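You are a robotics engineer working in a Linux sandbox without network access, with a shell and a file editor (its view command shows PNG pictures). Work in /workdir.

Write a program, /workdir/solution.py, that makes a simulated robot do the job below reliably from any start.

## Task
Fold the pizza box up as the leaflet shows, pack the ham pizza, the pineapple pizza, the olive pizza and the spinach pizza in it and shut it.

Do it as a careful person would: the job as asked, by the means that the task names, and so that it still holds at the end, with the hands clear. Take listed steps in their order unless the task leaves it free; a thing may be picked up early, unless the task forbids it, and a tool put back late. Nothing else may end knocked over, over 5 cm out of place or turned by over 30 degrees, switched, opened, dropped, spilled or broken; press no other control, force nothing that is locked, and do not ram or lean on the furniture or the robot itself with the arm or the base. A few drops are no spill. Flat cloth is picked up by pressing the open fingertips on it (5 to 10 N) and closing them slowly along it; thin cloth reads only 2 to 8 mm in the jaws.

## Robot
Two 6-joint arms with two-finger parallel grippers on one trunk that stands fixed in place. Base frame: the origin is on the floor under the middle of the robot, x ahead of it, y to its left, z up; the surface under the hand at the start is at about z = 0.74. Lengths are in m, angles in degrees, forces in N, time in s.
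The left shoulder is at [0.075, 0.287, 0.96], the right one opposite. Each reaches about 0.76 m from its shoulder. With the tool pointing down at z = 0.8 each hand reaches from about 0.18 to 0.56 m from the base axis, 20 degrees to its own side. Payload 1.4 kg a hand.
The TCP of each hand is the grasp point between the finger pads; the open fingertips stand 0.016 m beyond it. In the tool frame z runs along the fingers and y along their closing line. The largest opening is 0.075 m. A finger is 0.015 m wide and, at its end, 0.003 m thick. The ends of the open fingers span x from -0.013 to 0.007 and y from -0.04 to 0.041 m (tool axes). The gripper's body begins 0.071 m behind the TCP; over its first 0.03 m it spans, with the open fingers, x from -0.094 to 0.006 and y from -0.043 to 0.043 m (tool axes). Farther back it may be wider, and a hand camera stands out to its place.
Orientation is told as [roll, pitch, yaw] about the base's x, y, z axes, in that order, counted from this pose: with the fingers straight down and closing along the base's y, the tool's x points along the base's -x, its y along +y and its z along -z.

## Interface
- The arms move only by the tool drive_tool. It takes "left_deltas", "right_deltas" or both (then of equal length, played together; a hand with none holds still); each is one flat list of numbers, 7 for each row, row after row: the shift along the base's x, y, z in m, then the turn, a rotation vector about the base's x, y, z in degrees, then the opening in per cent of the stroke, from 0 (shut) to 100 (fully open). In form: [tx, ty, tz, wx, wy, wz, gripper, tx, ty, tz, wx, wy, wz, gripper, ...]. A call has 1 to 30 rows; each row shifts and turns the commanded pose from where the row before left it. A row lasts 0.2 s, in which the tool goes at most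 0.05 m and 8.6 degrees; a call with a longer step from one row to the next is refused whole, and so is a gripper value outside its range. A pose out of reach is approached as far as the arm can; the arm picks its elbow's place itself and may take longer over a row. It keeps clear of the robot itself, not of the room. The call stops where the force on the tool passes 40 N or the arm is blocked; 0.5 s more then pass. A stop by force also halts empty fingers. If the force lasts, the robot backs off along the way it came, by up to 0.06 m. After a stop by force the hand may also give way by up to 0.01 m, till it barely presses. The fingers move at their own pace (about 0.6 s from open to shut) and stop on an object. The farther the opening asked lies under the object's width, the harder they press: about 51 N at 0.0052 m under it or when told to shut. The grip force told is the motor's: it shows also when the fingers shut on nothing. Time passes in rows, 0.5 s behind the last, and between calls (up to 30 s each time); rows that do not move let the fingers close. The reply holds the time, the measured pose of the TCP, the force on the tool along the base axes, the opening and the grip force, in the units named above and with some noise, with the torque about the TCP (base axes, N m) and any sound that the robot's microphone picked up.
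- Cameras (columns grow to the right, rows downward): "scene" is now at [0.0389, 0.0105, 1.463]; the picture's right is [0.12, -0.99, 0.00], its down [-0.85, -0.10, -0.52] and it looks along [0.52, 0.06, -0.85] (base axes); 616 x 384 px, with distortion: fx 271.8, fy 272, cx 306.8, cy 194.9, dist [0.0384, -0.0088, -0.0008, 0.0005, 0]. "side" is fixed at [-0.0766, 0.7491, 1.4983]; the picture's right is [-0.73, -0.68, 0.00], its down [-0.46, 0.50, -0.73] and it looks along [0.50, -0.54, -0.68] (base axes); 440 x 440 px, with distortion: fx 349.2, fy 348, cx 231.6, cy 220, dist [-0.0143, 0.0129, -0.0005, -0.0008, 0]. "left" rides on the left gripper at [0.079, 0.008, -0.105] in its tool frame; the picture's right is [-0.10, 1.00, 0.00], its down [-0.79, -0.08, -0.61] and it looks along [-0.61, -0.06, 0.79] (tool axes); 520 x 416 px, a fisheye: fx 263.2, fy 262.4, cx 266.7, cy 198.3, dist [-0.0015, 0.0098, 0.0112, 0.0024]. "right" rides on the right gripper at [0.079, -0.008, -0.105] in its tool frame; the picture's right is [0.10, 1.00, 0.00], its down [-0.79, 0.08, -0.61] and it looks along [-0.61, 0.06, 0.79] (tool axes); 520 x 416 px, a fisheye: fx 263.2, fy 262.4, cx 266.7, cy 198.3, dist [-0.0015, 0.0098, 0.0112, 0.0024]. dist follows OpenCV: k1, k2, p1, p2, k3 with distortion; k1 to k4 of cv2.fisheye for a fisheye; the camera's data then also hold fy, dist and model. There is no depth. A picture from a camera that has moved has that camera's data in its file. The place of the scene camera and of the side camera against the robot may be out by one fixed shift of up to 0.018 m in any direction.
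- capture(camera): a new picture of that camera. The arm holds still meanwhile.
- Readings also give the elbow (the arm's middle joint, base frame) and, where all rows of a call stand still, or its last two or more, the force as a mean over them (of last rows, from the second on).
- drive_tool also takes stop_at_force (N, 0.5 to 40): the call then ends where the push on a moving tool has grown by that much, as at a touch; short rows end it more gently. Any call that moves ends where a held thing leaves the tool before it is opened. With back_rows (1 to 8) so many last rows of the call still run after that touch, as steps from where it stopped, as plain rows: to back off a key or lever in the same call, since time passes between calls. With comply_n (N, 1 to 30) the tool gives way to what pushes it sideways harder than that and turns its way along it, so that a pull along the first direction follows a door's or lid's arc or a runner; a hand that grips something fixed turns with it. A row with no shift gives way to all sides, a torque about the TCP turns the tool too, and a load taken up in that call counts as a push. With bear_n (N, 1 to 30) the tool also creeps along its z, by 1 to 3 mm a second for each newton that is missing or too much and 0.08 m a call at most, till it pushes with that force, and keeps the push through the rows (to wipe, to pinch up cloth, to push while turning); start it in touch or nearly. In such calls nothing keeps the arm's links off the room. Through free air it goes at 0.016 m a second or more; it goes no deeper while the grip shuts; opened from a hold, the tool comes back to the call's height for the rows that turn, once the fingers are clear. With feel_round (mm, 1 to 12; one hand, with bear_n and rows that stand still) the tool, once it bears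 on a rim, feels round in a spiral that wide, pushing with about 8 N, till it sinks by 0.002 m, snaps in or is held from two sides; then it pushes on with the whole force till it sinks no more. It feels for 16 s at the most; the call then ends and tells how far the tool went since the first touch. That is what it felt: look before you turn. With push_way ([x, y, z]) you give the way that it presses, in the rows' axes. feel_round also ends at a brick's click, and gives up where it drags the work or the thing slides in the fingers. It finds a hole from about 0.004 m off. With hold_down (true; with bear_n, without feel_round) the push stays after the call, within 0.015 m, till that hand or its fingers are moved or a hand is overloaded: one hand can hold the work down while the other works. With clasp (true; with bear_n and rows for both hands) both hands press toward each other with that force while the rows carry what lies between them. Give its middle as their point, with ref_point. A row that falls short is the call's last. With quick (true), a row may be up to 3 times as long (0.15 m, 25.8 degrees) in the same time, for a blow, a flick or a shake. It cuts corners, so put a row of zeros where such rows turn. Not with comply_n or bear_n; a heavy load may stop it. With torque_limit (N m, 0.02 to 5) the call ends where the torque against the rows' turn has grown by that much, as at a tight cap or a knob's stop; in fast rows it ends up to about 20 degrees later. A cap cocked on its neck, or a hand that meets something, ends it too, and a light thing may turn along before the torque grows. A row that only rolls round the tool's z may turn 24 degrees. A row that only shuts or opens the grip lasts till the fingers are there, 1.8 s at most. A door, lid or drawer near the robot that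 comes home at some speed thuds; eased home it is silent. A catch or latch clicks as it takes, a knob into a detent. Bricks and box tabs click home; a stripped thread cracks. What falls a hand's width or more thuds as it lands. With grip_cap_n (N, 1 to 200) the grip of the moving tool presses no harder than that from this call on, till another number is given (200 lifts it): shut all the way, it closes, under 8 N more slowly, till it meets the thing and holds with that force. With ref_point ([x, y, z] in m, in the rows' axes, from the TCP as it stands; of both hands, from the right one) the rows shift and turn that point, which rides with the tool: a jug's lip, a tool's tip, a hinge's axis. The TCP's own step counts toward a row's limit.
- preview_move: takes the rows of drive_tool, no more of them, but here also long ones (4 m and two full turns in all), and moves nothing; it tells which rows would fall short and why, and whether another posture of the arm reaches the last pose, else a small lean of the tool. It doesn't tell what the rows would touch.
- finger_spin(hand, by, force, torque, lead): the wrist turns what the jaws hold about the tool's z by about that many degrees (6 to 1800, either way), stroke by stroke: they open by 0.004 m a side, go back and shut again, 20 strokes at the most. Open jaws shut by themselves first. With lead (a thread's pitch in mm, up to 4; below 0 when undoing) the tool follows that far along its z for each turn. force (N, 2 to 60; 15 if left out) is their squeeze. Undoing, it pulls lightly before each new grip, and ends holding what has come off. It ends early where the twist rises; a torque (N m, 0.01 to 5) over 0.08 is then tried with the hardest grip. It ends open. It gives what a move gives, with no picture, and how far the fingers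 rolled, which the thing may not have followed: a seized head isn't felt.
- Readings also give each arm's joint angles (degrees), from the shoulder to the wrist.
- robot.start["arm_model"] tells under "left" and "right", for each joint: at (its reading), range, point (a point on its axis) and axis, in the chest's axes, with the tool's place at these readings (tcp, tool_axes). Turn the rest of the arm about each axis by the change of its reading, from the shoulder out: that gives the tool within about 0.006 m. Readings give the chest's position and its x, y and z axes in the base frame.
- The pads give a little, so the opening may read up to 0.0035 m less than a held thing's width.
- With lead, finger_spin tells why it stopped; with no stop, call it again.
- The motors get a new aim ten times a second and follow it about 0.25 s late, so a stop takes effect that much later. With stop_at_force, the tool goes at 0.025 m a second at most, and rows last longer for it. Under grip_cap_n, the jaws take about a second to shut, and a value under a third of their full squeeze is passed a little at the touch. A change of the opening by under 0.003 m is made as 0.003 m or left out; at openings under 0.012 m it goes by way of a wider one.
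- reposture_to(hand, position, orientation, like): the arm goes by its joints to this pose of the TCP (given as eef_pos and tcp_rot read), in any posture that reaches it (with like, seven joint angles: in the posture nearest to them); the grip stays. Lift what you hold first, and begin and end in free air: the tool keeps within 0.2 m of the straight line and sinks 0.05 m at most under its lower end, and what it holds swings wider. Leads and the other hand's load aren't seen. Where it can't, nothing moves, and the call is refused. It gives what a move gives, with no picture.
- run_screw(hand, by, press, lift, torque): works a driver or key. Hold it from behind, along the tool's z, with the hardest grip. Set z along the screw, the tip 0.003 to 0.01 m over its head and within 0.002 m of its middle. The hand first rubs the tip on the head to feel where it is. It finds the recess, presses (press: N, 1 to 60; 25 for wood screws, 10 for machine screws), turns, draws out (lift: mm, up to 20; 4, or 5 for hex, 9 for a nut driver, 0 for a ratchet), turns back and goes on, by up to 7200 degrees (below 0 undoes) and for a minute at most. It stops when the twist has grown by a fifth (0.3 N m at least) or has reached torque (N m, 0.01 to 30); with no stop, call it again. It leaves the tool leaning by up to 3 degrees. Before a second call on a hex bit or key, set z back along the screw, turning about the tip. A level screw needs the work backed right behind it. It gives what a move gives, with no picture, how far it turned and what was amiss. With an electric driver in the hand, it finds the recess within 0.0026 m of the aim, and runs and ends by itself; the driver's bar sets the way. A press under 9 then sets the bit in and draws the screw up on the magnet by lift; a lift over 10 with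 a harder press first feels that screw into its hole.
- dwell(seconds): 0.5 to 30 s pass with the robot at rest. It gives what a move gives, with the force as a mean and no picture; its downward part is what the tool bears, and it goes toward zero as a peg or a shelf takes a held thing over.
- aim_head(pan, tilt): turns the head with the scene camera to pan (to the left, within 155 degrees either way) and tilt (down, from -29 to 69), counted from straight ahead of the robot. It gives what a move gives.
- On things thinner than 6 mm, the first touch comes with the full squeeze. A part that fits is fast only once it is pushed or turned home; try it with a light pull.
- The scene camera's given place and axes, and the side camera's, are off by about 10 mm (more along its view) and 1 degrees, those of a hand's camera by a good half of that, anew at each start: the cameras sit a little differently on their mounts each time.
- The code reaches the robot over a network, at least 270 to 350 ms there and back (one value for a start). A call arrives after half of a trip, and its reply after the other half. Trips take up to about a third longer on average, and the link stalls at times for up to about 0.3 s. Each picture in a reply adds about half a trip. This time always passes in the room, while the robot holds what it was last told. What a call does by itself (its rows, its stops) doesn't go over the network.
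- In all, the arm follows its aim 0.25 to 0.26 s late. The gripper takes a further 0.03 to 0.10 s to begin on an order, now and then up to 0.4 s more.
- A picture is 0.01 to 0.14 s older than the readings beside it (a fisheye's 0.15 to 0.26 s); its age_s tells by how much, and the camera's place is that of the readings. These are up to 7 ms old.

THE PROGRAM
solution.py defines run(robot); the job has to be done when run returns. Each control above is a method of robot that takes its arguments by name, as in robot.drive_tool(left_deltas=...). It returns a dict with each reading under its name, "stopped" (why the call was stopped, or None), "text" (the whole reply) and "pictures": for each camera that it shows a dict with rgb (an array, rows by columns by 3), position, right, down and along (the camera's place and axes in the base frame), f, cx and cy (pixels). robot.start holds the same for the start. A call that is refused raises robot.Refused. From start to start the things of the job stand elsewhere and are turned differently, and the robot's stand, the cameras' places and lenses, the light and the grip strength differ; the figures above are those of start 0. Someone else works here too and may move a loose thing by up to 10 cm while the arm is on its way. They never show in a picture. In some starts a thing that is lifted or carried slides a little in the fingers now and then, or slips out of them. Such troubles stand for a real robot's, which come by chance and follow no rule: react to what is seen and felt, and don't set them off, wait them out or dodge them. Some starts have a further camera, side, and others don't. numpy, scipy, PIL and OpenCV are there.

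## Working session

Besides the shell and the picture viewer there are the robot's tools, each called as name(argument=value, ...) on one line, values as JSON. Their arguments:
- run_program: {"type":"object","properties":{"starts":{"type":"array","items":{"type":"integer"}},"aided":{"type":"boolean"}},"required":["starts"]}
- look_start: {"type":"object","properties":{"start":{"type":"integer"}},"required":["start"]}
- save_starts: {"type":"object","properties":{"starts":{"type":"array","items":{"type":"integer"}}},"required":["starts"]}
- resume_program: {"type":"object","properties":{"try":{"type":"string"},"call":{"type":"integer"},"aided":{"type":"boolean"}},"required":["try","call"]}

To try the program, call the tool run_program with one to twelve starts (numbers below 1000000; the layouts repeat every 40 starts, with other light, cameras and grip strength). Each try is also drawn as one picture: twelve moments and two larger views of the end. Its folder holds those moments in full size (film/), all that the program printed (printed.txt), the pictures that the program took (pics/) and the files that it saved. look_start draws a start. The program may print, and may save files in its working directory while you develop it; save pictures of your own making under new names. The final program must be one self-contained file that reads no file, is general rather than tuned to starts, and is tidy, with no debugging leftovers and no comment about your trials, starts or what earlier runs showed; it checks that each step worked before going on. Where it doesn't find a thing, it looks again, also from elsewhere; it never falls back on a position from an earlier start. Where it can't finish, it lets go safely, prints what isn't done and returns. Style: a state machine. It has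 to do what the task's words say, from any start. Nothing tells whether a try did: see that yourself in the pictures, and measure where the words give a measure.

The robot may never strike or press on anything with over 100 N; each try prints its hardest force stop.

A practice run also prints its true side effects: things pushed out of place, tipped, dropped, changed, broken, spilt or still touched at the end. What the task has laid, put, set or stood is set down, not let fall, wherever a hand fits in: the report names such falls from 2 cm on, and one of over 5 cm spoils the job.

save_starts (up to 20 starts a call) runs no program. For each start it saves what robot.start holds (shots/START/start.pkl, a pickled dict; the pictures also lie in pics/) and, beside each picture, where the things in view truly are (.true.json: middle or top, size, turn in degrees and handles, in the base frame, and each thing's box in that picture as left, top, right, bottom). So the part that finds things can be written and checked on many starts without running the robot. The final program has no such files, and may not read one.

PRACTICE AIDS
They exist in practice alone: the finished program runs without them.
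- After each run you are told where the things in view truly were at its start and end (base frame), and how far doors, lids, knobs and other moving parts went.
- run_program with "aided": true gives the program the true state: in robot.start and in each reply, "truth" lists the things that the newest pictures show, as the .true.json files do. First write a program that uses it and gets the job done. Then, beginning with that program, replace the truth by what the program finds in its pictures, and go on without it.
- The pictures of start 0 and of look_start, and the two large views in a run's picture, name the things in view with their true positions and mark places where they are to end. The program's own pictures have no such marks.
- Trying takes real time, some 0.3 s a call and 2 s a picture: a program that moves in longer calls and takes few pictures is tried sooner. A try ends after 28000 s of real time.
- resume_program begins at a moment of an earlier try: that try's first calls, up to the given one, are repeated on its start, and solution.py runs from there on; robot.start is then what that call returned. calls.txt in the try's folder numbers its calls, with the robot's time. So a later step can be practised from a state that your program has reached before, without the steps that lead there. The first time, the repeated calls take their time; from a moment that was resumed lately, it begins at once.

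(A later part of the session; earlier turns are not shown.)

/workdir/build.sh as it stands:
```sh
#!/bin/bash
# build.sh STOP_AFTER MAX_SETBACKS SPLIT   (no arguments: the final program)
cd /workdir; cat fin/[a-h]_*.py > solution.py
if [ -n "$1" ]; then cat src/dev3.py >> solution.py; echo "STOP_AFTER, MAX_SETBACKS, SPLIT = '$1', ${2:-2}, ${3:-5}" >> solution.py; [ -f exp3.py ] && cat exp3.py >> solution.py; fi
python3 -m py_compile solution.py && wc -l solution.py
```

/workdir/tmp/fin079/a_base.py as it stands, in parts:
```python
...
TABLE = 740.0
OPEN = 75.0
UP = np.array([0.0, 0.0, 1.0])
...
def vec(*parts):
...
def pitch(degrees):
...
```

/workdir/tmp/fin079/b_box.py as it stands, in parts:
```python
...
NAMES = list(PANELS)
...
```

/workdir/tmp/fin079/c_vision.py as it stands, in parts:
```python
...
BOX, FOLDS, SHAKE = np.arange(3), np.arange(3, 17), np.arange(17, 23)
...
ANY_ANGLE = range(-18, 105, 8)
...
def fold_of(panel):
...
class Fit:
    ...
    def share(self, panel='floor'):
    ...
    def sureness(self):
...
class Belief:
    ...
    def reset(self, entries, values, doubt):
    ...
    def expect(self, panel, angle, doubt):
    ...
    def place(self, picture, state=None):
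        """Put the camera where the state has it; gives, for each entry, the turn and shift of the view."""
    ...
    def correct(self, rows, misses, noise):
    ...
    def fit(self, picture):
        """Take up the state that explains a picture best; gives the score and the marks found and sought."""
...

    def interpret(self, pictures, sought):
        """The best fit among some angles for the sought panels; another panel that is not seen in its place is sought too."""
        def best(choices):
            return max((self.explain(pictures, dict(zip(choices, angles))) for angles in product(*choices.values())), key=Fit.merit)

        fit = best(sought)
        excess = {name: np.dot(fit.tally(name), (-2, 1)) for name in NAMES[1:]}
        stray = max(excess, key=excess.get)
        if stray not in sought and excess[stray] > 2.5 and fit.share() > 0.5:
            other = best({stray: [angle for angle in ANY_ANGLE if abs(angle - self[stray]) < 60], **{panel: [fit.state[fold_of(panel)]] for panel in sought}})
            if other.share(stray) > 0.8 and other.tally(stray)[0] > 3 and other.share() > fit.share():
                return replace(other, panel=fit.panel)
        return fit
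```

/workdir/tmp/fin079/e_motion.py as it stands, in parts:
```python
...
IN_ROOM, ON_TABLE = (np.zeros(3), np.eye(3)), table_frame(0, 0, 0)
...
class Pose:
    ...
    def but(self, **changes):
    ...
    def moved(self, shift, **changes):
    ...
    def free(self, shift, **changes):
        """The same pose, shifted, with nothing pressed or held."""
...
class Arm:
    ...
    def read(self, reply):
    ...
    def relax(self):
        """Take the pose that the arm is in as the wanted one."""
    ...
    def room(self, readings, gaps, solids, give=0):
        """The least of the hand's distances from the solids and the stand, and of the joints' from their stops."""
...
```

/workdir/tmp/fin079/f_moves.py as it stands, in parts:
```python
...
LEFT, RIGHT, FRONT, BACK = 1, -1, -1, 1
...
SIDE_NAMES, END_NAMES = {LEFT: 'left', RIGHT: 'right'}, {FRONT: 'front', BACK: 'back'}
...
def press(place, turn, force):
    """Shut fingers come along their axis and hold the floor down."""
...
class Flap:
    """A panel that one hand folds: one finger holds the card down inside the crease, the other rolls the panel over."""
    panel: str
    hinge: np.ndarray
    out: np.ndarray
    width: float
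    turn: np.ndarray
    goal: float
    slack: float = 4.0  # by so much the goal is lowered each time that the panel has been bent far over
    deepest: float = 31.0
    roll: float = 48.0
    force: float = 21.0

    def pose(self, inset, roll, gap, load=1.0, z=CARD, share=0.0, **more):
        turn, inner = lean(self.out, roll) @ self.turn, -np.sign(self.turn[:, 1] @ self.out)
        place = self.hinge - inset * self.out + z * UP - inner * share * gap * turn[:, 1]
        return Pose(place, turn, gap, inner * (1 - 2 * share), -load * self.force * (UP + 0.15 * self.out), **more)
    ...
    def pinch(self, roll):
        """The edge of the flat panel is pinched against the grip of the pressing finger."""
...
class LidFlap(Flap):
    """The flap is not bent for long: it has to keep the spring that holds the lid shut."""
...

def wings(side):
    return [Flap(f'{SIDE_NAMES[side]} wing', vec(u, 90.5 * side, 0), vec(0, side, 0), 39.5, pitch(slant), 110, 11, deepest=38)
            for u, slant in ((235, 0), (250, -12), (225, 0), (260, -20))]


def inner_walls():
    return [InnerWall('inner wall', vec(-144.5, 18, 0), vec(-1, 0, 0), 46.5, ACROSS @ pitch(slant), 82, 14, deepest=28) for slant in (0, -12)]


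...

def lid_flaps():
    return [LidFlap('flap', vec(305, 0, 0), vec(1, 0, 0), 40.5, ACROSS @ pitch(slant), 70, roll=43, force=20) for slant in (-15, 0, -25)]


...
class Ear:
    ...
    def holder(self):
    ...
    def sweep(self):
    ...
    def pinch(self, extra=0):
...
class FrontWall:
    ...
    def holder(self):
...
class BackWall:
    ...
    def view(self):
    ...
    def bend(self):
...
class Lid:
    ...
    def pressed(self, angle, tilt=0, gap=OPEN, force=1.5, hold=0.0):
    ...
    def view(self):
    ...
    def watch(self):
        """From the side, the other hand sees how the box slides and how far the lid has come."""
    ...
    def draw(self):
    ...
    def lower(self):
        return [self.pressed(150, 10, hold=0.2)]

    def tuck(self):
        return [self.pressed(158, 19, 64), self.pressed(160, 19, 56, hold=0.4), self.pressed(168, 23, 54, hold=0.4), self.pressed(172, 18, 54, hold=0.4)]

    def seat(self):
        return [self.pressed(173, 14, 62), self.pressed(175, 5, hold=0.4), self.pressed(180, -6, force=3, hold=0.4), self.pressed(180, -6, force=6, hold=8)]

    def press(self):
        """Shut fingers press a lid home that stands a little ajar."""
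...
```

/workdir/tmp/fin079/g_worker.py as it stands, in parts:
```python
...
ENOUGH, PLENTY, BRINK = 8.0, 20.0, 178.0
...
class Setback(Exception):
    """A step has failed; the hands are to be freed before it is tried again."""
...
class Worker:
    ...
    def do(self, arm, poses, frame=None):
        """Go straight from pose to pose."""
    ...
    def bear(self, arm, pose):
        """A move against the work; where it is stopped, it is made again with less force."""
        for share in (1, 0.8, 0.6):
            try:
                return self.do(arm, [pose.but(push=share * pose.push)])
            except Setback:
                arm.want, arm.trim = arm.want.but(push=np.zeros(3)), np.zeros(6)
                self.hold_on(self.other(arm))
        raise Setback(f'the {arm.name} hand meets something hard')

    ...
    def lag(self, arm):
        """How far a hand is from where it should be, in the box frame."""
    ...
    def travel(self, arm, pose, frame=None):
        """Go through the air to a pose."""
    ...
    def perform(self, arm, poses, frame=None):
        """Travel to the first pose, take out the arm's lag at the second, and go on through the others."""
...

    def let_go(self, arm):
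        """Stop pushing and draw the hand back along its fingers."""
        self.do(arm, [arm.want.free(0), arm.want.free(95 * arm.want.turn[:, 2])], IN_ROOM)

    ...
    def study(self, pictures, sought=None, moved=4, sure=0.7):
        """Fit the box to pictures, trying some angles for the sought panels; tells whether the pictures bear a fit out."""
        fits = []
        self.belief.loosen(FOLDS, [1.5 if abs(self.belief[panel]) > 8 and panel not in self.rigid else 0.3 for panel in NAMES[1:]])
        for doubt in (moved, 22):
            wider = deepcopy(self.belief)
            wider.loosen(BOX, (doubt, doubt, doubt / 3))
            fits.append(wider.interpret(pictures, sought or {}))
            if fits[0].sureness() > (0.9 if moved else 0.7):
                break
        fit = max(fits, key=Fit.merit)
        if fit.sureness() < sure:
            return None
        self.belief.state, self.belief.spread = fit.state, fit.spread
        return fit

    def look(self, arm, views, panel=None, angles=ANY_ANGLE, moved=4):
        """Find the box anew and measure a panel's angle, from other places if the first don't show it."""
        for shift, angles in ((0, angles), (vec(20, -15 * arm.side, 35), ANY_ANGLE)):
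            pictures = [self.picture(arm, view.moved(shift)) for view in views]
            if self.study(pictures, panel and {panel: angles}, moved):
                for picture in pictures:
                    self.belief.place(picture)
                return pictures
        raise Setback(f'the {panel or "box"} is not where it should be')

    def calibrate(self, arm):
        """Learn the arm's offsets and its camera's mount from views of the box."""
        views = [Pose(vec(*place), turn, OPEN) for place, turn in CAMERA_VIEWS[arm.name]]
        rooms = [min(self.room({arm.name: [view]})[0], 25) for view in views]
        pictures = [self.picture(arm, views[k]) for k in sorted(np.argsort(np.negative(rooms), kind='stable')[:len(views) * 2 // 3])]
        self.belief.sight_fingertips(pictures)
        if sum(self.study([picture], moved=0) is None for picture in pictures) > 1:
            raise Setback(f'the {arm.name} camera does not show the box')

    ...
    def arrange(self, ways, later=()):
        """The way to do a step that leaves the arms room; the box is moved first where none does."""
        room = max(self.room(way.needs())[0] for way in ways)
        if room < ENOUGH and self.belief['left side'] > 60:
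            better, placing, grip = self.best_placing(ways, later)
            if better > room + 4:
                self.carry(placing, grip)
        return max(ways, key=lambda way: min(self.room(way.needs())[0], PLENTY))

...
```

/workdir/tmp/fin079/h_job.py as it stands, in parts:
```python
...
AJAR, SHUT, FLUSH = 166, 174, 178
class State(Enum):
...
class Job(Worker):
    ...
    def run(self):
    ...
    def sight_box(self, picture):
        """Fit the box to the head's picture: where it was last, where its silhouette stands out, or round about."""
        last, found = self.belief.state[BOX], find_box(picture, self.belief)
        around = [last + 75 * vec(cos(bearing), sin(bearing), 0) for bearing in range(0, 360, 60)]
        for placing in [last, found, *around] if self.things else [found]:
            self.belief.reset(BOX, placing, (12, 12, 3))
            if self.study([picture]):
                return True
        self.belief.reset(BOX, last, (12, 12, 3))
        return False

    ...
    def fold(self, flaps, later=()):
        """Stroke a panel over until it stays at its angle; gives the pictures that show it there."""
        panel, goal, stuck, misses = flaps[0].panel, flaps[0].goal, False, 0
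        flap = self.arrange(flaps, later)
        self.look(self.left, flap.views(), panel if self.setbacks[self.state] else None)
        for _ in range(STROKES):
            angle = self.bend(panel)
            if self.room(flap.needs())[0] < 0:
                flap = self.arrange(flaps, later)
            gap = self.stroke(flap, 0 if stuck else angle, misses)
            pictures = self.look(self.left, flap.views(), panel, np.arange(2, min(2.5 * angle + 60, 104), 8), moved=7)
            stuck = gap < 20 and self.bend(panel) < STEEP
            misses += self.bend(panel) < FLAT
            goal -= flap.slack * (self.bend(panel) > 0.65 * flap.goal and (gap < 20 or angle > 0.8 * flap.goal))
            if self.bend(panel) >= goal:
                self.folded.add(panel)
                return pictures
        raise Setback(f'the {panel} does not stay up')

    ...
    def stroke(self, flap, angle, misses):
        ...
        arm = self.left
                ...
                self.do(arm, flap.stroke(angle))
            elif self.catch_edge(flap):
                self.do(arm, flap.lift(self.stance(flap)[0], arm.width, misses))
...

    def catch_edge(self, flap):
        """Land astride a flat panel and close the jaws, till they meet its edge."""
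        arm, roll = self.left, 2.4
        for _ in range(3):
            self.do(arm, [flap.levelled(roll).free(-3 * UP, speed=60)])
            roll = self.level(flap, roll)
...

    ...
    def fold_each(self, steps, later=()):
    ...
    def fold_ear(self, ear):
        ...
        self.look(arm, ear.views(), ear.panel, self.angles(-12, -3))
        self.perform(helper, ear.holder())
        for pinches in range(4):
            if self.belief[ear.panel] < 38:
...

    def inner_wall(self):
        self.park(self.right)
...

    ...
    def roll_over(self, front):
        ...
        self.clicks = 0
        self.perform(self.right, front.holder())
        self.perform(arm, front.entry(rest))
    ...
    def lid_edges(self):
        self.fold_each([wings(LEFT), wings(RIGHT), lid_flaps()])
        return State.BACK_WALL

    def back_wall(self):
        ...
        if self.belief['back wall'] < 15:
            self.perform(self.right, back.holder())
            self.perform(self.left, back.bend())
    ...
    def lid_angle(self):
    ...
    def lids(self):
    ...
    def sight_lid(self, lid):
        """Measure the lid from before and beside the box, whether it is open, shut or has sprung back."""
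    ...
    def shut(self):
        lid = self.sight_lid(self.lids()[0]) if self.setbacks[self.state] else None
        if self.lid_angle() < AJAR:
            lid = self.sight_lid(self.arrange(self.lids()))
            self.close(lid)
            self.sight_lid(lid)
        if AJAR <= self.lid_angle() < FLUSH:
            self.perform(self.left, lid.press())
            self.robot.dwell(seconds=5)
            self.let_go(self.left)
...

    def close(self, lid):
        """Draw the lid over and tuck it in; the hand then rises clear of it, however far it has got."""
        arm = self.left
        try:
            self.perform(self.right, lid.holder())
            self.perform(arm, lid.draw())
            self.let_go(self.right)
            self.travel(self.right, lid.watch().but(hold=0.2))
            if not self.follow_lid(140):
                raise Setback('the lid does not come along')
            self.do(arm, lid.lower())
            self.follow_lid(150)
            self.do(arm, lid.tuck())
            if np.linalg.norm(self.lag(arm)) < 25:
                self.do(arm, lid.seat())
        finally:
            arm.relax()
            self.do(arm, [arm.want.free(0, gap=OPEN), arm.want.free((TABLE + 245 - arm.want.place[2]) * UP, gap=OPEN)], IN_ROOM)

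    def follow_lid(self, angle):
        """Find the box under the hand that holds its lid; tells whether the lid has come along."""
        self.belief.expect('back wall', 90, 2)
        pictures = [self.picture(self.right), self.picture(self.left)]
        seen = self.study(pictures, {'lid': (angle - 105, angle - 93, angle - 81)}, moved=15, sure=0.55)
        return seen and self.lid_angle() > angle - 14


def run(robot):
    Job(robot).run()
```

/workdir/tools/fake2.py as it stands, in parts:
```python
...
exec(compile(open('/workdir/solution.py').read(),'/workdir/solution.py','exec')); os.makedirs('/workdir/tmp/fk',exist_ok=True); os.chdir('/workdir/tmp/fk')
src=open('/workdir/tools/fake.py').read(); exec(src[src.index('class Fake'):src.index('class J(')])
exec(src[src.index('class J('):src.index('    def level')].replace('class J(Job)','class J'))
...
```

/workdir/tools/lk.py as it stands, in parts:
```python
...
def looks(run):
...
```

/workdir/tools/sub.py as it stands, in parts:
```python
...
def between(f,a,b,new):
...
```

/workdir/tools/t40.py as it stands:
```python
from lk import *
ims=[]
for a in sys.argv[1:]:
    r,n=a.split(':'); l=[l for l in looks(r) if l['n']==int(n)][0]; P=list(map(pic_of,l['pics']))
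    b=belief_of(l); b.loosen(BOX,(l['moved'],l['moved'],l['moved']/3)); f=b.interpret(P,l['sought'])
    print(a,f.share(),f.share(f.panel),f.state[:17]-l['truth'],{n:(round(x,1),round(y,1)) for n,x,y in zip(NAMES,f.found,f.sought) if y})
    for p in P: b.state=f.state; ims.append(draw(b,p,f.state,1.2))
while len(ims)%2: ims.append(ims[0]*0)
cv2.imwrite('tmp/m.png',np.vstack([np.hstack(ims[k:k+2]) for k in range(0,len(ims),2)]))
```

```bash
cd /workdir; for s in 57 58 59 61 63 64 65 66 69; do echo "-- $s $(grep -h 'ARRANGE LidFlap' runs/079_start$s/dev.txt | tr '\n' ' ')"; awk '/ARRANGE LidFlap/{f=1} /== LID_EDGES/{f=0} f' runs/079_start$s/dev.txt | grep -v SEE | grep 'rw=\|lw=' | cut -c1-130 | head -4; done; awk '/== PACK/{f=1} f' runs/079_start59/dev.txt | grep -v 'CHECKPOINT\| go ' | cut -c1-150 | sed -n '23,32p'
```

```text
-- 57 737 ARRANGE LidFlap flap 1 room 9 
787 do L[298 -3 89] e[4 -5 -1] F[12 -6 0] w73/0 | 244 156 23 rw=88 flap=39
799 do L[285 -9 90] e[7 -7 0] F[10 -4 2] w74/0 |  rw=80 flap=77
-- 58 732 ARRANGE LidFlap flap 1 room 0 750 ARRANGE LidFlap flap 1 room 0 776 ARRANGE LidFlap flap 1 room -1 800 ARRANGE LidFlap flap 1 room 0 
782 do L[289 -17 92] e[6 -8 2] F[7 -6 0] w74/0 |  rw=90 flap=63
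806 do L[289 -21 83] e[9 -10 -7] F[7 -6 -1] w73/0 | 211 4 22 rw=80 flap=78
-- 59 703 ARRANGE LidFlap flap 1 room 14 
731 do L[274 1 -4] e[-1 3 -7] F[1 -6 -27] w26/0 |  rw=96 flap=120
733 do L[281 -2 70] e[-2 3 -20] F[4 -3 1] w73/0 | 232 93 27 rw=84 flap=78
-- 61 669 ARRANGE LidFlap flap 1 room 18 
694 do L[274 4 2] e[3 5 -1] F[-1 1 -22] w16/0 |  rw=93 flap=135
695 do L[278 0 86] e[5 -5 -4] F[1 0 2] w73/0 |  rw=90 flap=74
-- 63 689 ARRANGE LidFlap flap 1 room 18 
717 do L[289 -6 1] e[9 3 -2] F[-3 -1 -20] w22/0 |  rw=85 flap=117
718 do L[294 -12 85] e[5 -3 -5] F[0 1 2] w73/0 |  rw=81 flap=62
-- 64 701 ARRANGE LidFlap flap 1 room 13 
728 do L[292 13 86] e[9 -7 -4] F[6 -4 1] w74/0 | 212 90 17 rw=84 flap=29
739 do L[274 12 0] e[6 -3 -3] F[-3 -2 -20] w19/0 | 210 90 17 rw=82 flap=118
741 do L[287 11 90] e[10 -6 0] F[2 0 2] w74/0 |  rw=78 flap=75
-- 65 670 ARRANGE LidFlap flap 1 room 13 
699 do L[292 -2 91] e[7 -7 1] F[6 -4 0] w73/0 |  rw=93 flap=40
808 do L[296 -7 97] e[14 -10 7] F[10 -6 1] w73/0 |  rw=90 flap=76
-- 66 784 ARRANGE LidFlap flap 1 room 14 929 ARRANGE LidFlap flap 1 room 15 
824 do L[302 15 86] e[4 -4 -4] F[0 2 3] w73/0 |  rw=90 flap=36
923 SETBACK ls=90 rs=89 lfe=90 rfe=90 lbe=93 rbe=91 fw=89 wt=86 iw=93 lw=95 rw=90 flap=36
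941 do L[282 11 87] e[7 -5 -3] F[0 0 2] w74/0 |  rw=82 flap=79
-- 69 689 ARRANGE LidFlap flap 1 room 13 
733 do L[272 6 99] e[10 -9 9] F[9 -6 -1] w73/0 | 239 73 20 rw=92 flap=81
906 do R[-50 -151 110] e[5 -1 -1] F[0 0 3] w0/44 |  
911 SEE 911 left lid sh 0.68 0.56 a=54 err [ 1.2 -1.3 -0.8] rbe+5 wt+13 iw-11 bw+48 lw+21 rw-6 5.4s
912 do L[-19 6 103] e[-7 7 -9] F[-3 5 -1] w75/0 |  lid=64
916 SEE 916 left lid FAIL err [ 2.2 -1.3 -0.8] rbe+5 wt+13 iw-11 bw+48 lid-10 lw+21 rw-6 7.4s
917 do L[-32 6 79] e[-6 7 10] F[8 -5 -17] w56/13 | 338 106 23 lid=79 flap=80
919 do L[-31 5 53] e[0 6 1] F[2 -3 -12] w75/0 | 341 107 23 wt=78 lid=90 flap=1
920 do L[-67 2 236] e[0 -3 -9] F[1 -4 2] w75/0 |  lid=55 flap=29
926 SEE 923 right back wall sh 0.90 0.89 a=65/35 err [ 2.1 -4.8 -0.3] wt+15 iw-13 bw+23 lid-19 lw+32 rw-6 flap+47 30.5s
926 PRINT Setback in shutting the lid: the lid does not stay shut
926 SETBACK ls=89 rs=89 lfe=90 rfe=90 lbe=95 rbe=91 fw=90 wt=78 iw=100 bw=42 lid=55 lw=91 rw=89 flap=29
```

```bash
cd /workdir; cat > tmp/ed80.py <<'EOF'
import sys
sys.path.insert(0,'/workdir/tools'); from sub import *
# 1 flap place, wing refold
sub('f', """def wings(side):
    return [Flap(f'{SIDE_NAMES[side]} wing', vec(u, 90.5 * side, 0),""", """def wings(side, back=0):
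    return [Flap(f'{SIDE_NAMES[side]} wing', vec(u - back, 90.5 * side, 0),""")
sub('f', """def lid_flaps():
    return [LidFlap('flap', vec(305, 0, 0),""", """def lid_flaps():
    \"\"\"The flap is taken left of its middle, to keep the hand's body off the right wing.\"\"\"
    return [LidFlap('flap', vec(305, 25, 0),""")
sub('f', "ACROSS @ pitch(slant), 82, 14, deepest=28)", "ACROSS @ pitch(slant), 82, 7, deepest=28)")
sub('f', "slack: float = 4.0  # by so much the goal is lowered each time that the panel has been bent far over",
         "slack: float = 4.0  # by so much the goal is lowered, the first two times that the panel has been bent far over")
sub('h', """        self.fold_each([wings(LEFT), wings(RIGHT), lid_flaps()])
        return State.BACK_WALL
""", """        \"\"\"A wing that leans out would land on the side wall, so one that has been brushed is folded once more.\"\"\"
        self.fold_each([wings(LEFT), wings(RIGHT), lid_flaps()])
        again = wings(RIGHT, back=38)
        wing = self.arrange(again)
        self.look(self.left, wing.views(), wing.panel, (70, 80, 90, 100))
        if self.belief[wing.panel] < 87 and not self.setbacks[self.state] > 2:
            self.fold(again)
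        return State.BACK_WALL
""")
# 2 goal lowering
sub('h', "        panel, goal, stuck, misses = flaps[0].panel, flaps[0].goal, False, 0\n", "        panel, stuck, misses, overbends = flaps[0].panel, False, 0, 0\n")
sub('h', """            goal -= flap.slack * (self.bend(panel) > 0.65 * flap.goal and (gap < 20 or angle > 0.8 * flap.goal))
            if self.bend(panel) >= goal:
""", """            overbends += self.bend(panel) > 0.65 * flap.goal and (gap < 20 or angle > 0.8 * flap.goal)
            if self.bend(panel) >= flap.goal - flap.slack * min(overbends, 2) - 2 * max(overbends - 2, 0):
""")
# 3 catch edge
sub('h', "elif self.catch_edge(flap):", "elif self.catch_edge(flap, misses):")
sub('h', """    def catch_edge(self, flap):
        \"\"\"Land astride a flat panel and close the jaws, till they meet its edge.\"\"\"
        arm, roll = self.left, 2.4
        for _ in range(3):
""", """    def catch_edge(self, aimed, misses):
        \"\"\"Land astride a flat panel and close the jaws till they meet its edge, if need be a little farther in or out.\"\"\"
        arm, roll = self.left, 2.4
        for inward in ((0, 0, 4), (0, 4, -3))[misses % 2]:
            flap = replace(aimed, hinge=aimed.hinge - inward * aimed.out)
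""")
# 4 look
between('g', "    def look(self, arm, views", "    def calibrate(", '''    def look(self, arm, views, panel=None, angles=ANY_ANGLE, moved=4):
        """Find the box anew and measure a panel's angle, from other places if the first don't show it."""
        for sure in (0.7, 0.52):
            pictures = [self.picture(arm, view) for view in views]
            if self.study(pictures, panel and {panel: angles}, moved, sure):
                for picture in pictures:
                    self.belief.place(picture)
                return pictures
            views, angles = [self.elsewhere(arm, view) for view in views], ANY_ANGLE
        raise Setback(f'the {panel or "box"} is not where it should be')

    def elsewhere(self, arm, view):
        """Another view near this one that the arm has room for."""
        views = [view.moved(vec(u, v * arm.side, z)) for u, v, z in ((20, -15, 35), (-20, -15, 30), (-15, 15, 20), (0, 0, 10))]
        return max(views, key=lambda each: min(self.room({arm.name: [each]})[0], ENOUGH))

''')
sub('g', "        if fit.sureness() < sure:\n", "        if fit.share() < 0.66 or fit.sureness() < sure:\n")
sub('g', "wider.interpret(pictures, sought or {})", "wider.interpret(pictures, sought or {}, self.rigid)")
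sub('c', "    def interpret(self, pictures, sought):", "    def interpret(self, pictures, sought, rigid):")
sub('c', "for name in NAMES[1:]}\n        stray", "for name in NAMES[1:] if name not in rigid}\n        stray")
# 5 holders
sub('g', "for share in (1, 0.8, 0.6):", "for share in (1, 0.8, 0.68, 0.55):")
sub('g', "    def let_go(self, arm):", '''    def hold(self, arm, poses):
        """Bring a hand down on the box, to hold it while the other one works."""
        self.perform(arm, poses[:-1])
        self.bear(arm, poses[-1])

    def let_go(self, arm):''')
sub('h', "self.perform(helper, ear.holder())", "self.hold(helper, ear.holder())")
sub('h', "self.perform(self.right, front.holder())", "self.hold(self.right, front.holder())")
sub('h', "self.perform(self.right, back.holder())", "self.hold(self.right, back.holder())")
# 9 ear loop
between('h', "        for pinches in range(4):", "    def inner_wall(self):", '''        sweeps = pinches = 0
        while self.belief[ear.panel] < ear.goal - 2 * min(pinches, 3):
            if max(sweeps, pinches) >= 4:
                raise Setback(f'the {ear.panel} does not stay in')
            if self.belief[ear.panel] < 38:
                self.perform(arm, ear.sweep())
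                self.look(arm, ear.views(), ear.panel, range(0, 80, 8))
                sweeps += 1
            else:
                self.perform(arm, ear.pinch(4 * pinches))
                self.look(arm, ear.views(), ear.panel, range(44, 110, 8))
                pinches += 1
        self.let_go(helper)

''')
# 8 recovery
sub('h', """        for placing in [last, found, *around] if self.things else [found]:
            self.belief.reset(BOX, placing, (12, 12, 3))
            if self.study([picture]):
""", """        sought = {'back wall': (40, 88), 'lid': (10, 30, 55, 88)} if self.state is State.SHUT else None
        for placing in [last, found, *around] if self.things else [found]:
            self.belief.reset(BOX, placing, (12, 12, 3))
            if self.study([picture], sought, sure=0.6 if sought else 0.7):
""")
sub('g', "        if room < ENOUGH and self.belief['left side'] > 60:\n", "        if room < ENOUGH and self.belief['left side'] > 60 and self.belief['lid'] < 45:\n")
sub('h', """        lid = self.sight_lid(self.lids()[0]) if self.setbacks[self.state] else None
        if self.lid_angle() < AJAR:
            lid = self.sight_lid(self.arrange(self.lids()))
            self.close(lid)
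""", """        lid = self.sight_lid(self.arrange(self.lids()))
        if self.lid_angle() < AJAR:
            self.close(lid)
""")
sub('h', "            self.perform(self.left, lid.press())\n", "            self.hold(self.left, lid.press())\n")
# 6, 7 closing
between('h', "    def close(self, lid):", "def run(robot):", '''    def close(self, lid):
        """Draw the lid over and tuck it in; the hand then rises clear of it, however far it has got."""
        arm = self.left
        try:
            self.hold(self.right, lid.holder())
            self.perform(arm, lid.draw())
            self.let_go(self.right)
            self.travel(self.right, lid.watch().but(hold=0.2))
            if not self.follow_lid(140):
                raise Setback('the lid does not come along')
            self.tuck(lid)
            self.do(arm, lid.seat())
        finally:
            arm.relax()
            self.do(arm, [arm.want.free(0, gap=OPEN), arm.want.free((TABLE + 245 - arm.want.place[2]) * UP, gap=OPEN)], IN_ROOM)

    def follow_lid(self, angle):
        """Find the box under the hand that holds its lid; tells whether the lid has come along."""
        self.belief.expect('back wall', 90, 2)
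        if self.study([self.picture(self.right)], {'lid': (angle - 105, angle - 93, angle - 81)}, moved=6, sure=0.55):
            return self.lid_angle() > angle - 16
        return np.linalg.norm(self.lag(self.left)) < 18

    def tuck(self, lid):
        """Steer the flap in behind the front wall; a flap that lands on the wall holds the hand up."""
        arm = self.left
        for inward in (0, 4, 8):
            self.do(arm, lid.lower())
            arm.correct(3)
            self.follow_lid(150)
            self.do(arm, lid.tuck(inward))
            if self.lag(arm)[2] < 10 and arm.squeeze < 7:
                return
            self.do(arm, lid.ease(inward))
        raise Setback('the flap does not go in behind the front wall')


''')
sub('f', """        return [self.pressed(150, 10, hold=0.2)]

    def tuck(self):
        return [self.pressed(158, 19, 64), self.pressed(160, 19, 56, hold=0.4), self.pressed(168, 23, 54, hold=0.4), self.pressed(172, 18, 54, hold=0.4)]
""", """        return [self.pressed(150, 10, hold=0.4)]

    def tuck(self, inward=0):
        steps = ((158, 19, 64, 0), (160, 19, 52, 0.4), (168, 23, 50, 0.4), (172, 18, 54, 0.4))
        return [self.pressed(angle, tilt, gap, hold=hold).moved(vec(inward, 0, 0)) for angle, tilt, gap, hold in steps]

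    def ease(self, inward):
        \"\"\"The hand lets the lid rise again.\"\"\"
        return [self.pressed(angle, 19, gap).moved(vec(inward, 0, 0)) for angle, gap in ((168, 64), (158, OPEN))]
""")
EOF
python3 tmp/ed80.py; grep -n "interpret\|catch_edge" tools/*.py | head; awk '/== PACK/{f=1} f' runs/079_start69/dev.txt | grep -v 'CHECKPOINT\| go ' | cut -c1-150 | sed -n '23,40p'
```

```text
tools/fails.py:6:        b=belief_of(l); b.loosen(FOLDS,[1.5 if abs(b[p])>8 and p not in l.get('rigid',{}) else .3 for p in NAMES[1:]]); b.loosen(BOX,(d,d,d/3)); out.append(b.interpret(P,l['sought']))
tools/t40.py:5:    b=belief_of(l); b.loosen(BOX,(l['moved'],l['moved'],l['moved']/3)); f=b.interpret(P,l['sought'])
905 SEE 902 right back wall sh 0.83 0.74 a=92/86 err [-16.2   2.3   0.9] wt+9 iw-6 bw+54 lid-4 lw+16 rw-16 flap-13 26.9s
907 == SHUT 2310s [354 34 29] lbe=92 lid=90 flap=89
907 PRINT The box is folded, packed and shut.
```

```bash
cd /workdir; cat > tmp/ed81.py <<'EOF'
import sys
sys.path.insert(0,'/workdir/tools'); from sub import *
sub('h', """        wing = self.arrange(again)
""", """        wing = max(again, key=lambda way: self.room({'left': way.views()})[0])
""")
sub('h', "< 87 and not self.setbacks[self.state] > 2:", "< 87 and self.setbacks[self.state] < 3:")
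sub('h', "if self.lag(arm)[2] < 10 and", "if self.lag(arm)[2] < 8.5 and")
sub('f', "force=6, hold=8)]", "force=6, hold=12)]")
EOF
python3 tmp/ed81.py; sed -i "s/interpret(P,l\['sought'\])/interpret(P,l['sought'],l.get('rigid',{}))/" tools/fails.py tools/t40.py; cat tools/plan.py | head -50; ./build.sh DONE 4 5 && time python3 tools/fake2.py 5 2>&1 | tail -15
```

```text
from vis import *
import time
LAY=pickle.load(open('tmp/layouts.pkl','rb'))
class P(Job):
    def carry(s,placing,grip):
        s.belief.state[BOX]=placing; s.txt+=' >%d,%d,%d'%tuple(placing)
    def arrange(s,ways,later=(),name=''):
        w=Job.arrange(s,ways,later); s.txt+=' %s%d:%d'%(name,[w is x for x in ways].index(True),s.room(w.needs())[0]); return w
def make(s,k=0):
    st=pickle.load(open(f'shots/{s}/start.pkl','rb')); j=P(types.SimpleNamespace(start=st)); j.txt=''; l=LAY[s]
    j.belief.state[BOX]=l['box']; lf=l['leaflet'] if l['sure'] else vec(560,380,0)
    for h in HANDS: j.belief.state[OFFSET[h]]=k*vec(0,-.65,.8,-1,0,0)
    import vis
    vis.find_board=lambda p:(l["board"],1); vis.find_leaflet=lambda p:(lf,1)
    j.place_things(Picture('scene',st['pictures']['scene'])); return j
def sim(s,k):
    j=make(s,k); E=lambda n,a:j.belief.expect(n,a,1)
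    j.arrange(side_walls(LEFT),name='ls'); E('left side',88)
    j.arrange(side_walls(RIGHT),[[Ear(x,BACK)] for x in (LEFT,RIGHT)],'rs'); E('right side',88)
    ears=[Ear(RIGHT,BACK),Ear(LEFT,BACK),Ear(RIGHT,FRONT),Ear(LEFT,FRONT)]; steps=[[e] for e in ears]+[inner_walls(),hooks()]
    for i,e in enumerate(ears): j.arrange([e],steps[i+1:i+3],''.join(w[0] for w in e.panel.split())); E(e.panel,90)
    j.arrange(inner_walls(),[hooks(),[FrontWall()]],'iw'); E('inner wall',90); j.arrange(hooks(),[[FrontWall()]],'hk'); E('front wall',33)
    j.arrange([FrontWall()],name='fw'); E('front wall',89); E('wall top',88)
    steps=[wings(LEFT),wings(RIGHT),lid_flaps()]
    for i,f in enumerate(steps): j.arrange(f,steps[i+1:],['lw','rw','fl'][i]); E(f[0].panel,88)
    j.arrange([BackWall()],[slots(*SLOT_PLACES[0]),slots(*SLOT_PLACES[-1])],'bw'); E('back wall',39)
    for p in SLOT_PLACES: j.arrange(slots(*p),[slots(*SLOT_PLACES[-1])],'p')
    j.arrange(j.lids(),name='lid')
    print(s,LAY[s]['box'].round(),j.txt,flush=True)
if __name__=='__main__':
    for s in map(int,sys.argv[2:]): t=time.time(); sim(s,float(sys.argv[1])); print('   %.0fs'%(time.time()-t))
2025 solution.py
t=995 calls=405 miss=0.1 state=DONE {}
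real	0m34.365s
user	0m33.625s
sys	0m0.553s
```

```bash
cd /workdir; (python3 tools/plan.py 0 18 20 22 30 > tmp/pl1.txt &  python3 tools/plan.py 0 28 24 33 36 > tmp/pl2.txt; wait); grep -hv 's$' tmp/pl1.txt tmp/pl2.txt | sed 's/ ls.* fw/ .. fw/' | cut -c1-200
```

```text
18 [393.  75.  -2.]  .. fw0:8 >200,140,-20 lw2:20 rw2:17 >200,0,30 fl1:19 >320,20,10 bw0:23 p0:43 p1:35 p0:42 p1:42 >340,20,30 lid2:16
20 [394. 307.  -8.]  .. fw0:0 >280,140,40 lw3:21 rw0:14 fl1:13 >380,180,20 bw0:23 >300,160,10 p0:33 p1:15 p0:33 p1:27 >340,160,20 lid2:29
22 [360. 225.   6.]  .. fw0:3 >200,300,-20 lw0:20 rw0:21 >200,100,40 fl1:18 >360,180,10 bw0:13 >300,160,10 p0:33 p1:15 p0:33 p1:27 >340,180,20 lid2:21
30 [286. 196. -21.]  .. fw0:10 >200,60,20 lw3:21 rw0:13 fl1:14 >340,80,20 bw0:23 p0:43 p0:29 p0:37 p0:35 lid2:13
28 [430. 242. -12.]  .. fw0:3 >280,140,40 lw3:21 rw0:14 fl1:8 >340,140,30 bw0:17 p0:39 p0:43 p0:37 p0:26 lid0:18
24 [331. 151. -17.]  .. fw0:10 >240,100,30 lw3:21 rw0:14 fl1:14 >340,100,30 bw0:22 p0:43 p0:43 p0:43 p0:43 lid0:30
33 [349. 211.   0.]  .. fw0:8 >260,180,30 lw1:22 rw2:17 fl1:9 >340,140,0 bw0:15 p1:36 p1:39 p0:30 p1:37 >340,160,20 lid2:29
36 [351. 160.  -8.]  .. fw0:8 >220,80,30 lw3:20 rw0:13 fl1:16 >360,120,10 bw0:23 p0:43 p0:35 p0:38 p0:26 >340,120,20 lid2:29
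```

```bash
cd /workdir; for s in 57 58 59 60 61 62 63 64 65 66 68 69; do echo "$s: $(grep -h STROKE runs/079_start$s/dev.txt | awk '{n=$3; if ($4 ~ /[a-z]/ && $4 !~ /^[0-9-]/) n=substr($3,1,1) substr($4,1,1); c[n]++; if(!(n in o)){o[n]=++k; name[k]=n}} END{for(i=1;i<=k;i++) printf "%s:%d ", name[i], c[name[i]]}')"; done; awk '/ARRANGE LidFlap/{f=1} /== LID_EDGES/{f=0} f' runs/079_start66/dev.txt | grep -v 'CHECKPOINT\| go ' | cut -c1-120 | sed -n '12,34p'
```

```text
57: ls:4 rs:4 iw:6 fw:3 lw:6 rw:4 flap:4 
58: ls:4 rs:5 iw:8 fw:2 lw:4 rw:4 flap:3 
59: ls:4 rs:3 iw:7 fw:3 lw:4 rw:4 flap:2 
60: ls:4 rs:3 iw:5 fw:3 
61: ls:3 rs:4 iw:8 fw:2 lw:5 rw:4 flap:2 
62: ls:4 rs:4 iw:6 fw:33 
63: ls:3 rs:3 iw:5 fw:3 lw:5 rw:4 flap:3 
64: ls:4 rs:4 iw:7 fw:5 lw:4 rw:5 flap:3 
65: ls:3 rs:4 iw:7 fw:3 lw:4 rw:4 flap:7 
66: ls:4 rs:4 iw:9 fw:5 lw:6 rw:4 flap:7 
68: ls:4 rs:4 
69: ls:3 rs:3 iw:8 fw:4 lw:4 rw:4 flap:3 
804 SEE 804 left flap sh 0.88 0.98 a=2 err [-3.3  7.7  1.9] rs+3 rbe+4 5.9s
804 STROKE flap 2 1828s
806 do L[287 17 20] e[0 -1 -4] F[-1 1 -1] w75/0 |  
807 do L[288 16 12] e[1 -1 4] F[-1 0 -3] w75/0 |  
808 do L[304 18 3] e[1 0 4] F[-4 3 -2] w75/0 |  
809 do L[302 17 -2] e[-1 -1 -4] F[-1 -1 -20] w75/0 |  
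809 LEVEL 2.4 0.50
810 do L[299 17 0] e[3 -2 -3] F[-4 0 -16] w60/13 | 219 82 21 flap=5
811 do L[282 20 0] e[0 1 -3] F[-6 2 -14] w49/6 |  flap=49
812 do L[292 14 86] e[5 -4 -4] F[0 1 4] w75/0 | 212 80 21 flap=20
818 SEE 818 left flap sh 0.91 0.97 a=15 err [-3.5  6.8  1.6] rbe+3 flap-5 3.3s
818 STROKE flap 15 1860s
820 do L[281 14 29] e[1 -2 -3] F[-2 0 -2] w75/0 |  
821 do L[278 17 10] e[-2 1 2] F[-1 1 -2] w75/0 |  
822 do L[275 17 -1] e[1 1 -4] F[-6 1 -21] w74/0 |  
823 do L[298 19 1] e[4 1 -2] F[-3 -3 -21] w33/10 | 199 61 23 lbe=93 flap=66
824 do L[302 15 86] e[4 -4 -4] F[0 2 3] w73/0 |  rw=90 flap=36
830 SEE 830 left flap sh 0.87 0.73 a=-2 err [-3.4  6.3  1.5] rbe+4 rw+4 flap-39 10.1s
830 STROKE flap -2 1889s
832 do L[288 14 17] e[2 -1 -3] F[-1 0 -3] w73/0 |  
833 do L[287 15 10] e[1 0 2] F[2 -2 -2] w73/0 |  
834 do L[307 15 2] e[4 0 3] F[-5 3 -5] w73/0 |  
835 do L[305 15 -2] e[2 0 -4] F[-4 0 -21] w72/0 |  
```

```bash
cd /workdir; awk '/ARRANGE LidFlap/{f=1} /== LID_EDGES/{f=0} f' runs/079_start66/dev.txt | grep  'SEE\|STROKE\|PRINT\|!!\|CARRY' | cut -c1-130 | sed -n '7,26p'; echo; awk '/ARRANGE LidFlap/{f=1} /== LID_EDGES/{f=0} f' runs/079_start65/dev.txt | grep  'SEE\|STROKE\|PRINT\|!!\|CARRY' | cut -c1-130; cat tools/t40.py
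```

```text
830 SEE 830 left flap sh 0.87 0.73 a=-2 err [-3.4  6.3  1.5] rbe+4 rw+4 flap-39 10.1s
830 STROKE flap -2 1889s
860 SEE 860 left flap sh 0.82 0.72 a=4 err [-3.6  7.5  1.8] rbe+4 flap-32 5.4s
860 STROKE flap 4 1951s
890 SEE 890 left flap sh 0.84 0.70 a=7 err [-3.9  7.9  2.1] rbe+4 flap-29 6.7s
890 STROKE flap 7 2009s
917 SEE 917 left flap FAIL err [-8.9  3.9  1.1] rbe+4 flap-29 8.4s
923 SEE 923 left flap FAIL err [-8.9  3.9  1.1] rbe+4 flap-29 13.7s
923 PRINT Setback in folding up the wings and the flap of the lid: the flap is not where it should be
928 SEE 928 scene  sh 0.96 err [-5.8  8.1  1.3] flap-26 0.2s
935 SEE 935 left flap sh 0.85 0.76 a=33 err [-4.2  8.3  1.3]  15.9s
935 STROKE flap 34 2117s
947 SEE 947 left flap sh 0.90 0.92 a=77 err [-3.6  7.8  1.4] rw+8 11.2s

676 SEE 676 left  sh 0.88 err [-1.3  2.5  0.6] lbe+3 0.8s
676 STROKE flap 1 1705s
693 SEE 693 left flap sh 0.89 1.00 a=18 err [-1.4  2.2  0.2] lbe+4 4.7s
693 STROKE flap 18 1736s
705 SEE 705 left flap sh 0.87 0.72 a=41 err [-2.6  1.9  0.4] lbe+4 10.8s
705 STROKE flap 41 1767s
709 !! stopped in row 3 (left hand): the force on the tool passed its limit at 40 N (the readings
716 SEE 716 left flap sh 0.83 0.78 a=6 err [-2.6  2.5  0.3] lbe+4 flap-34 7.7s
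716 STROKE flap 6 1794s
746 SEE 746 left flap sh 0.85 0.78 a=8 err [-1.8  1.5 -0.5] lbe+4 flap-32 8.4s
746 STROKE flap 8 1856s
772 SEE 772 left flap sh 0.85 0.75 a=8 err [-1.8  2.3 -0.2] lbe+4 flap-32 8.9s
772 STROKE flap 8 1917s
802 SEE 802 left flap sh 0.85 0.79 a=9 err [-1.6  2.4 -0.3] lbe+4 flap-31 8.0s
802 STROKE flap 9 1983s
814 SEE 814 left flap sh 0.87 0.84 a=76 err [-2.3  2.5  0.1] lbe+4 6.5s
from lk import *
ims=[]
for a in sys.argv[1:]:
    r,n=a.split(':'); l=[l for l in looks(r) if l['n']==int(n)][0]; P=list(map(pic_of,l['pics']))
    b=belief_of(l); b.loosen(BOX,(l['moved'],l['moved'],l['moved']/3)); f=b.interpret(P,l['sought'],l.get('rigid',{}))
    print(a,f.share(),f.share(f.panel),f.state[:17]-l['truth'],{n:(round(x,1),round(y,1)) for n,x,y in zip(NAMES,f.found,f.sought) if y})
    for p in P: b.state=f.state; ims.append(draw(b,p,f.state,1.2))
while len(ims)%2: ims.append(ims[0]*0)
cv2.imwrite('tmp/m.png',np.vstack([np.hstack(ims[k:k+2]) for k in range(0,len(ims),2)]))
```

```bash
cd /workdir; python3 tools/t40.py 079_start66:830 079_start65:746 | cut -c1-200
```

```text
079_start66:830 0.8745842291838072 0.7622515973595462 [-4.   7.2  1.4 -0.8  3.   0.4  0.3  0.5  3.6  0.3  0.9 -1.1 -0.1  0.4 -0.6  3.4 -3.2] {'left side': (np.float64(3.8), np.float64(4.4)), 'right si
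079_start65:746 0.8601198172474275 0.7475614092781825 [ -2.1   1.4  -0.5   2.2  -0.2   0.4   0.2   4.3   1.2   1.8  -1.2   2.5  -1.    0.6   0.5  -0.8 -28.9] {'floor': (np.float64(0.5), np.float64(0.5
```

View /workdir/tmp/m.png

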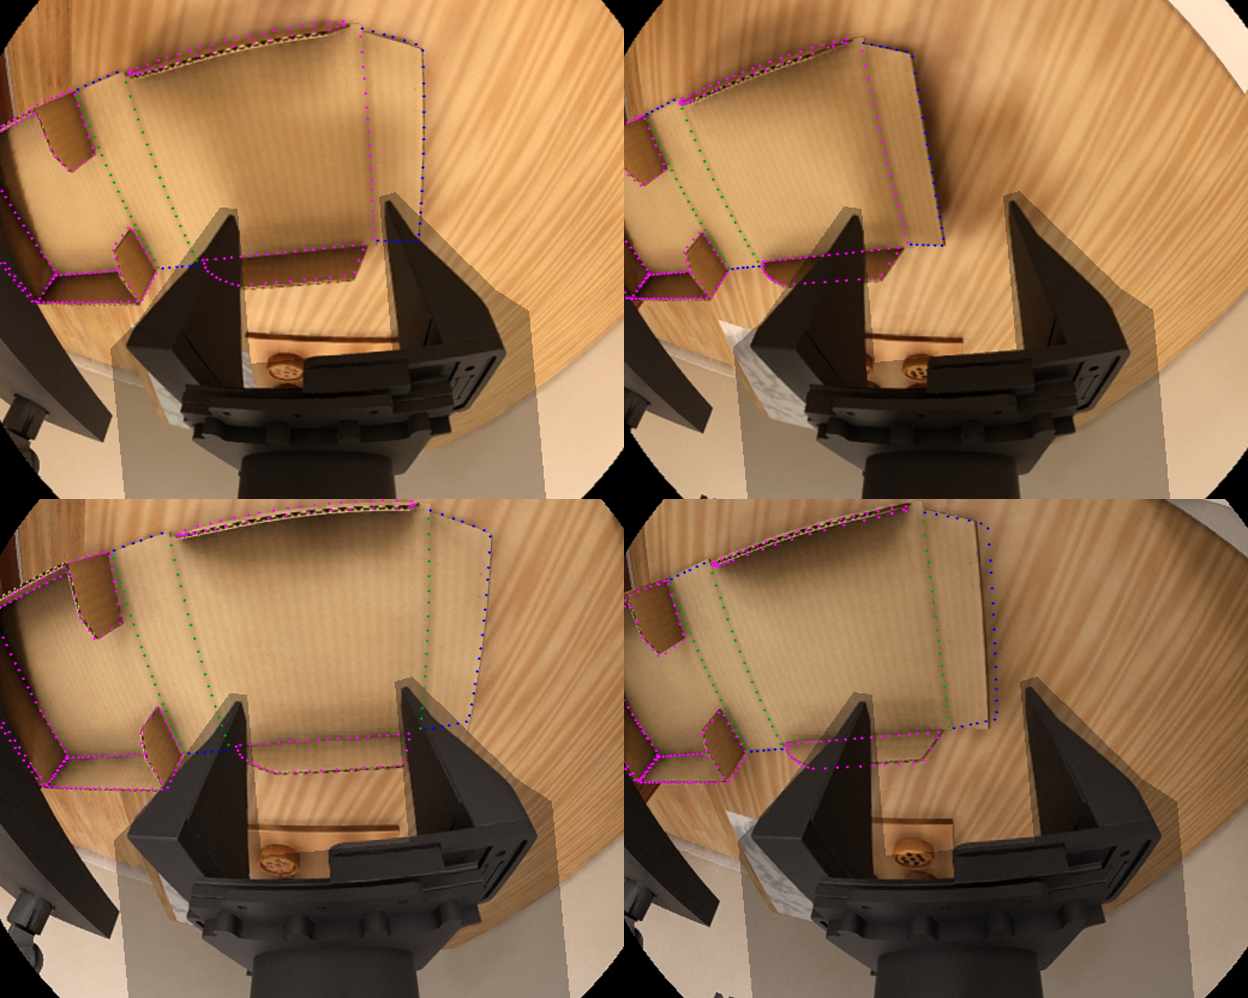

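```bash
cd /workdir; cat > tmp/alias.py <<'EOF'
import sys,glob,re,pickle
sys.path.insert(0,'tools')
from lk import *
for run in sorted(glob.glob('runs/07[5-9]_start*')):
    r=run.split('/')[1]
    try: L=looks(r)
    except Exception as e: continue
    txt=open(run+'/dev.txt').read()
    prev={}
    for l in L:
        p=l['panel']
        if not p or 'ear' in p or p in('back wall','lid','wall top'): continue
        k=fold_of(p); tr=l['truth'][k]+(l['truth'][fold_of('wall top')] if p=='inner wall' else 0)
        m=re.search(r'SEE %d \w+ %s (FAIL|sh (\S+) (\S+) a=(-?\d+))'%(l['n'],p),txt)
        if not m: continue
        got=None if m[1]=='FAIL' else int(m[4])
        bad= got is None or abs(got-l['truth'][k])>(10 if p!='inner wall' else 22)
        dec= p in prev and tr<prev[p]-5
        if bad or dec: print(r,l['n'],p,'prior %d'%l['belief'][0][k],'true %d (was %d)'%(tr,prev.get(p,0)),'got',got,m[3],'DEC'*int(dec))
        prev[p]=tr
EOF
python3 tmp/alias.py
```

```text
076_start1 689 flap prior 12 true 32 (was 16) got 8 0.88 
076_start1 718 flap prior 8 true 32 (was 32) got 9 0.78 
076_start32 485 inner wall prior 25 true 85 (was 32) got 85 0.95 
076_start32 516 front wall prior 0 true 8 (was 0) got None None 
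076_start32 522 front wall prior 0 true 8 (was 8) got -2 0.76 
076_start35 699 right wing prior 16 true 36 (was 16) got 26 0.92 
076_start35 762 flap prior 13 true 26 (was 15) got 13 0.85 
076_start35 774 flap prior 13 true 35 (was 26) got 19 0.81 
076_start36 587 flap prior 20 true 36 (was 18) got 4 0.75 
076_start36 612 flap prior 4 true 36 (was 36) got None None 
076_start36 618 flap prior 4 true 36 (was 36) got -3 0.72 
076_start36 651 flap prior -3 true 36 (was 36) got None None 
076_start36 657 flap prior -3 true 36 (was 36) got -6 0.73 
076_start36 683 flap prior -6 true 36 (was 36) got None None 
076_start36 689 flap prior -6 true 36 (was 36) got -2 0.76 
076_start36 717 flap prior -2 true 36 (was 36) got None None 
076_start36 723 flap prior -2 true 36 (was 36) got 0 0.75 
076_start36 759 flap prior 0 true 36 (was 36) got None None 
076_start36 765 flap prior 0 true 36 (was 36) got 0 0.72 
076_start36 790 flap prior 0 true 36 (was 36) got None None 
076_start36 796 flap prior 0 true 36 (was 36) got 9 0.75 
076_start38 433 inner wall prior 18 true 28 (was 19) got 28 0.82 
076_start38 445 inner wall prior 28 true 39 (was 28) got None None 
076_start38 451 inner wall prior 28 true 39 (was 39) got None None 
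076_start38 463 inner wall prior 32 true 39 (was 39) got 37 0.70 
076_start38 477 inner wall prior 37 true 85 (was 39) got 88 0.76 
076_start38 537 front wall prior 17 true 29 (was 17) got 47 0.77 
076_start38 555 front wall prior 45 true 28 (was 29) got None None 
076_start38 561 front wall prior 45 true 28 (was 28) got None None 
076_start38 573 front wall prior 38 true 28 (was 28) got None None 
076_start39 787 flap prior 12 true 31 (was 19) got 5 0.80 
076_start39 819 flap prior 5 true 31 (was 31) got 10 0.80 
076_start4 388 inner wall prior 16 true 66 (was 32) got 64 0.82 
076_start4 402 inner wall prior 64 true 88 (was 66) got 89 0.74 
076_start4 463 front wall prior -5 true 15 (was 1) got 3 0.76 
076_start4 487 front wall prior 3 true 20 (was 15) got None None 
076_start4 493 front wall prior 3 true 20 (was 20) got None None 
076_start4 505 front wall prior 2 true 20 (was 20) got None None 
076_start4 511 front wall prior 2 true 20 (was 20) got None None 
076_start4 523 front wall prior 2 true 20 (was 20) got None None 
076_start4 529 front wall prior 2 true 20 (was 20) got None None 
077_start45 684 flap prior 11 true 30 (was 16) got 3 0.85 
077_start45 699 flap prior 3 true 33 (was 30) got 14 0.86 
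077_start47 458 inner wall prior 38 true 80 (was 37) got 80 0.90 
077_start49 817 flap prior 13 true 33 (was 16) got 11 0.82 
077_start50 405 inner wall prior 36 true 83 (was 34) got 83 0.94 
077_start50 629 right wing prior 2 true 0 (was 0) got None None 
077_start50 635 right wing prior 2 true 0 (was 0) got None None 
077_start51 435 inner wall prior 50 true 78 (was 48) got 79 0.97 
077_start51 658 right wing prior 15 true 40 (was 10) got 20 0.72 
077_start51 722 flap prior 13 true 36 (was 19) got 2 0.82 
077_start51 751 flap prior 2 true 36 (was 36) got 14 0.76 
077_start53 801 flap prior 14 true 36 (was 19) got 16 0.89 
077_start55 744 right wing prior 16 true 36 (was 17) got 26 0.85 
077_start56 838 flap prior 18 true 35 (was 19) got 0 0.77 
079_start58 60 left side prior 7 true 21 (was 8) got 81 0.72 
079_start58 486 inner wall prior 33 true 83 (was 34) got 82 0.98 
079_start58 531 front wall prior 32 true 28 (was 28) got None None 
079_start59 376 inner wall prior 0 true 6 (was 0) got None None 
079_start61 417 inner wall prior 40 true 79 (was 41) got 79 0.91 
079_start61 555 left wing prior 13 true 33 (was 9) got 16 0.85 
079_start65 423 inner wall prior 43 true 85 (was 40) got 87 0.96 
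079_start65 716 flap prior 41 true 40 (was 40) got 6 0.78 
079_start65 746 flap prior 6 true 40 (was 40) got 8 0.78 
079_start65 772 flap prior 8 true 40 (was 40) got 8 0.75 
079_start65 802 flap prior 8 true 40 (was 40) got 9 0.79 
079_start66 830 flap prior 15 true 36 (was 20) got -2 0.73 
079_start66 860 flap prior -2 true 36 (was 36) got 4 0.72 
079_start66 890 flap prior 4 true 36 (was 36) got 7 0.70 
079_start66 917 flap prior 7 true 36 (was 36) got None None 
079_start66 923 flap prior 7 true 36 (was 36) got None None 
079_start69 459 front wall prior 0 true 16 (was 0) got 1 0.81 
079_start69 478 front wall prior 1 true 24 (was 16) got 14 0.78 
079_start69 502 front wall prior 30 true 38 (was 37) got None None 
079_start69 662 right wing prior 17 true 43 (was 21) got 16 0.76 
```

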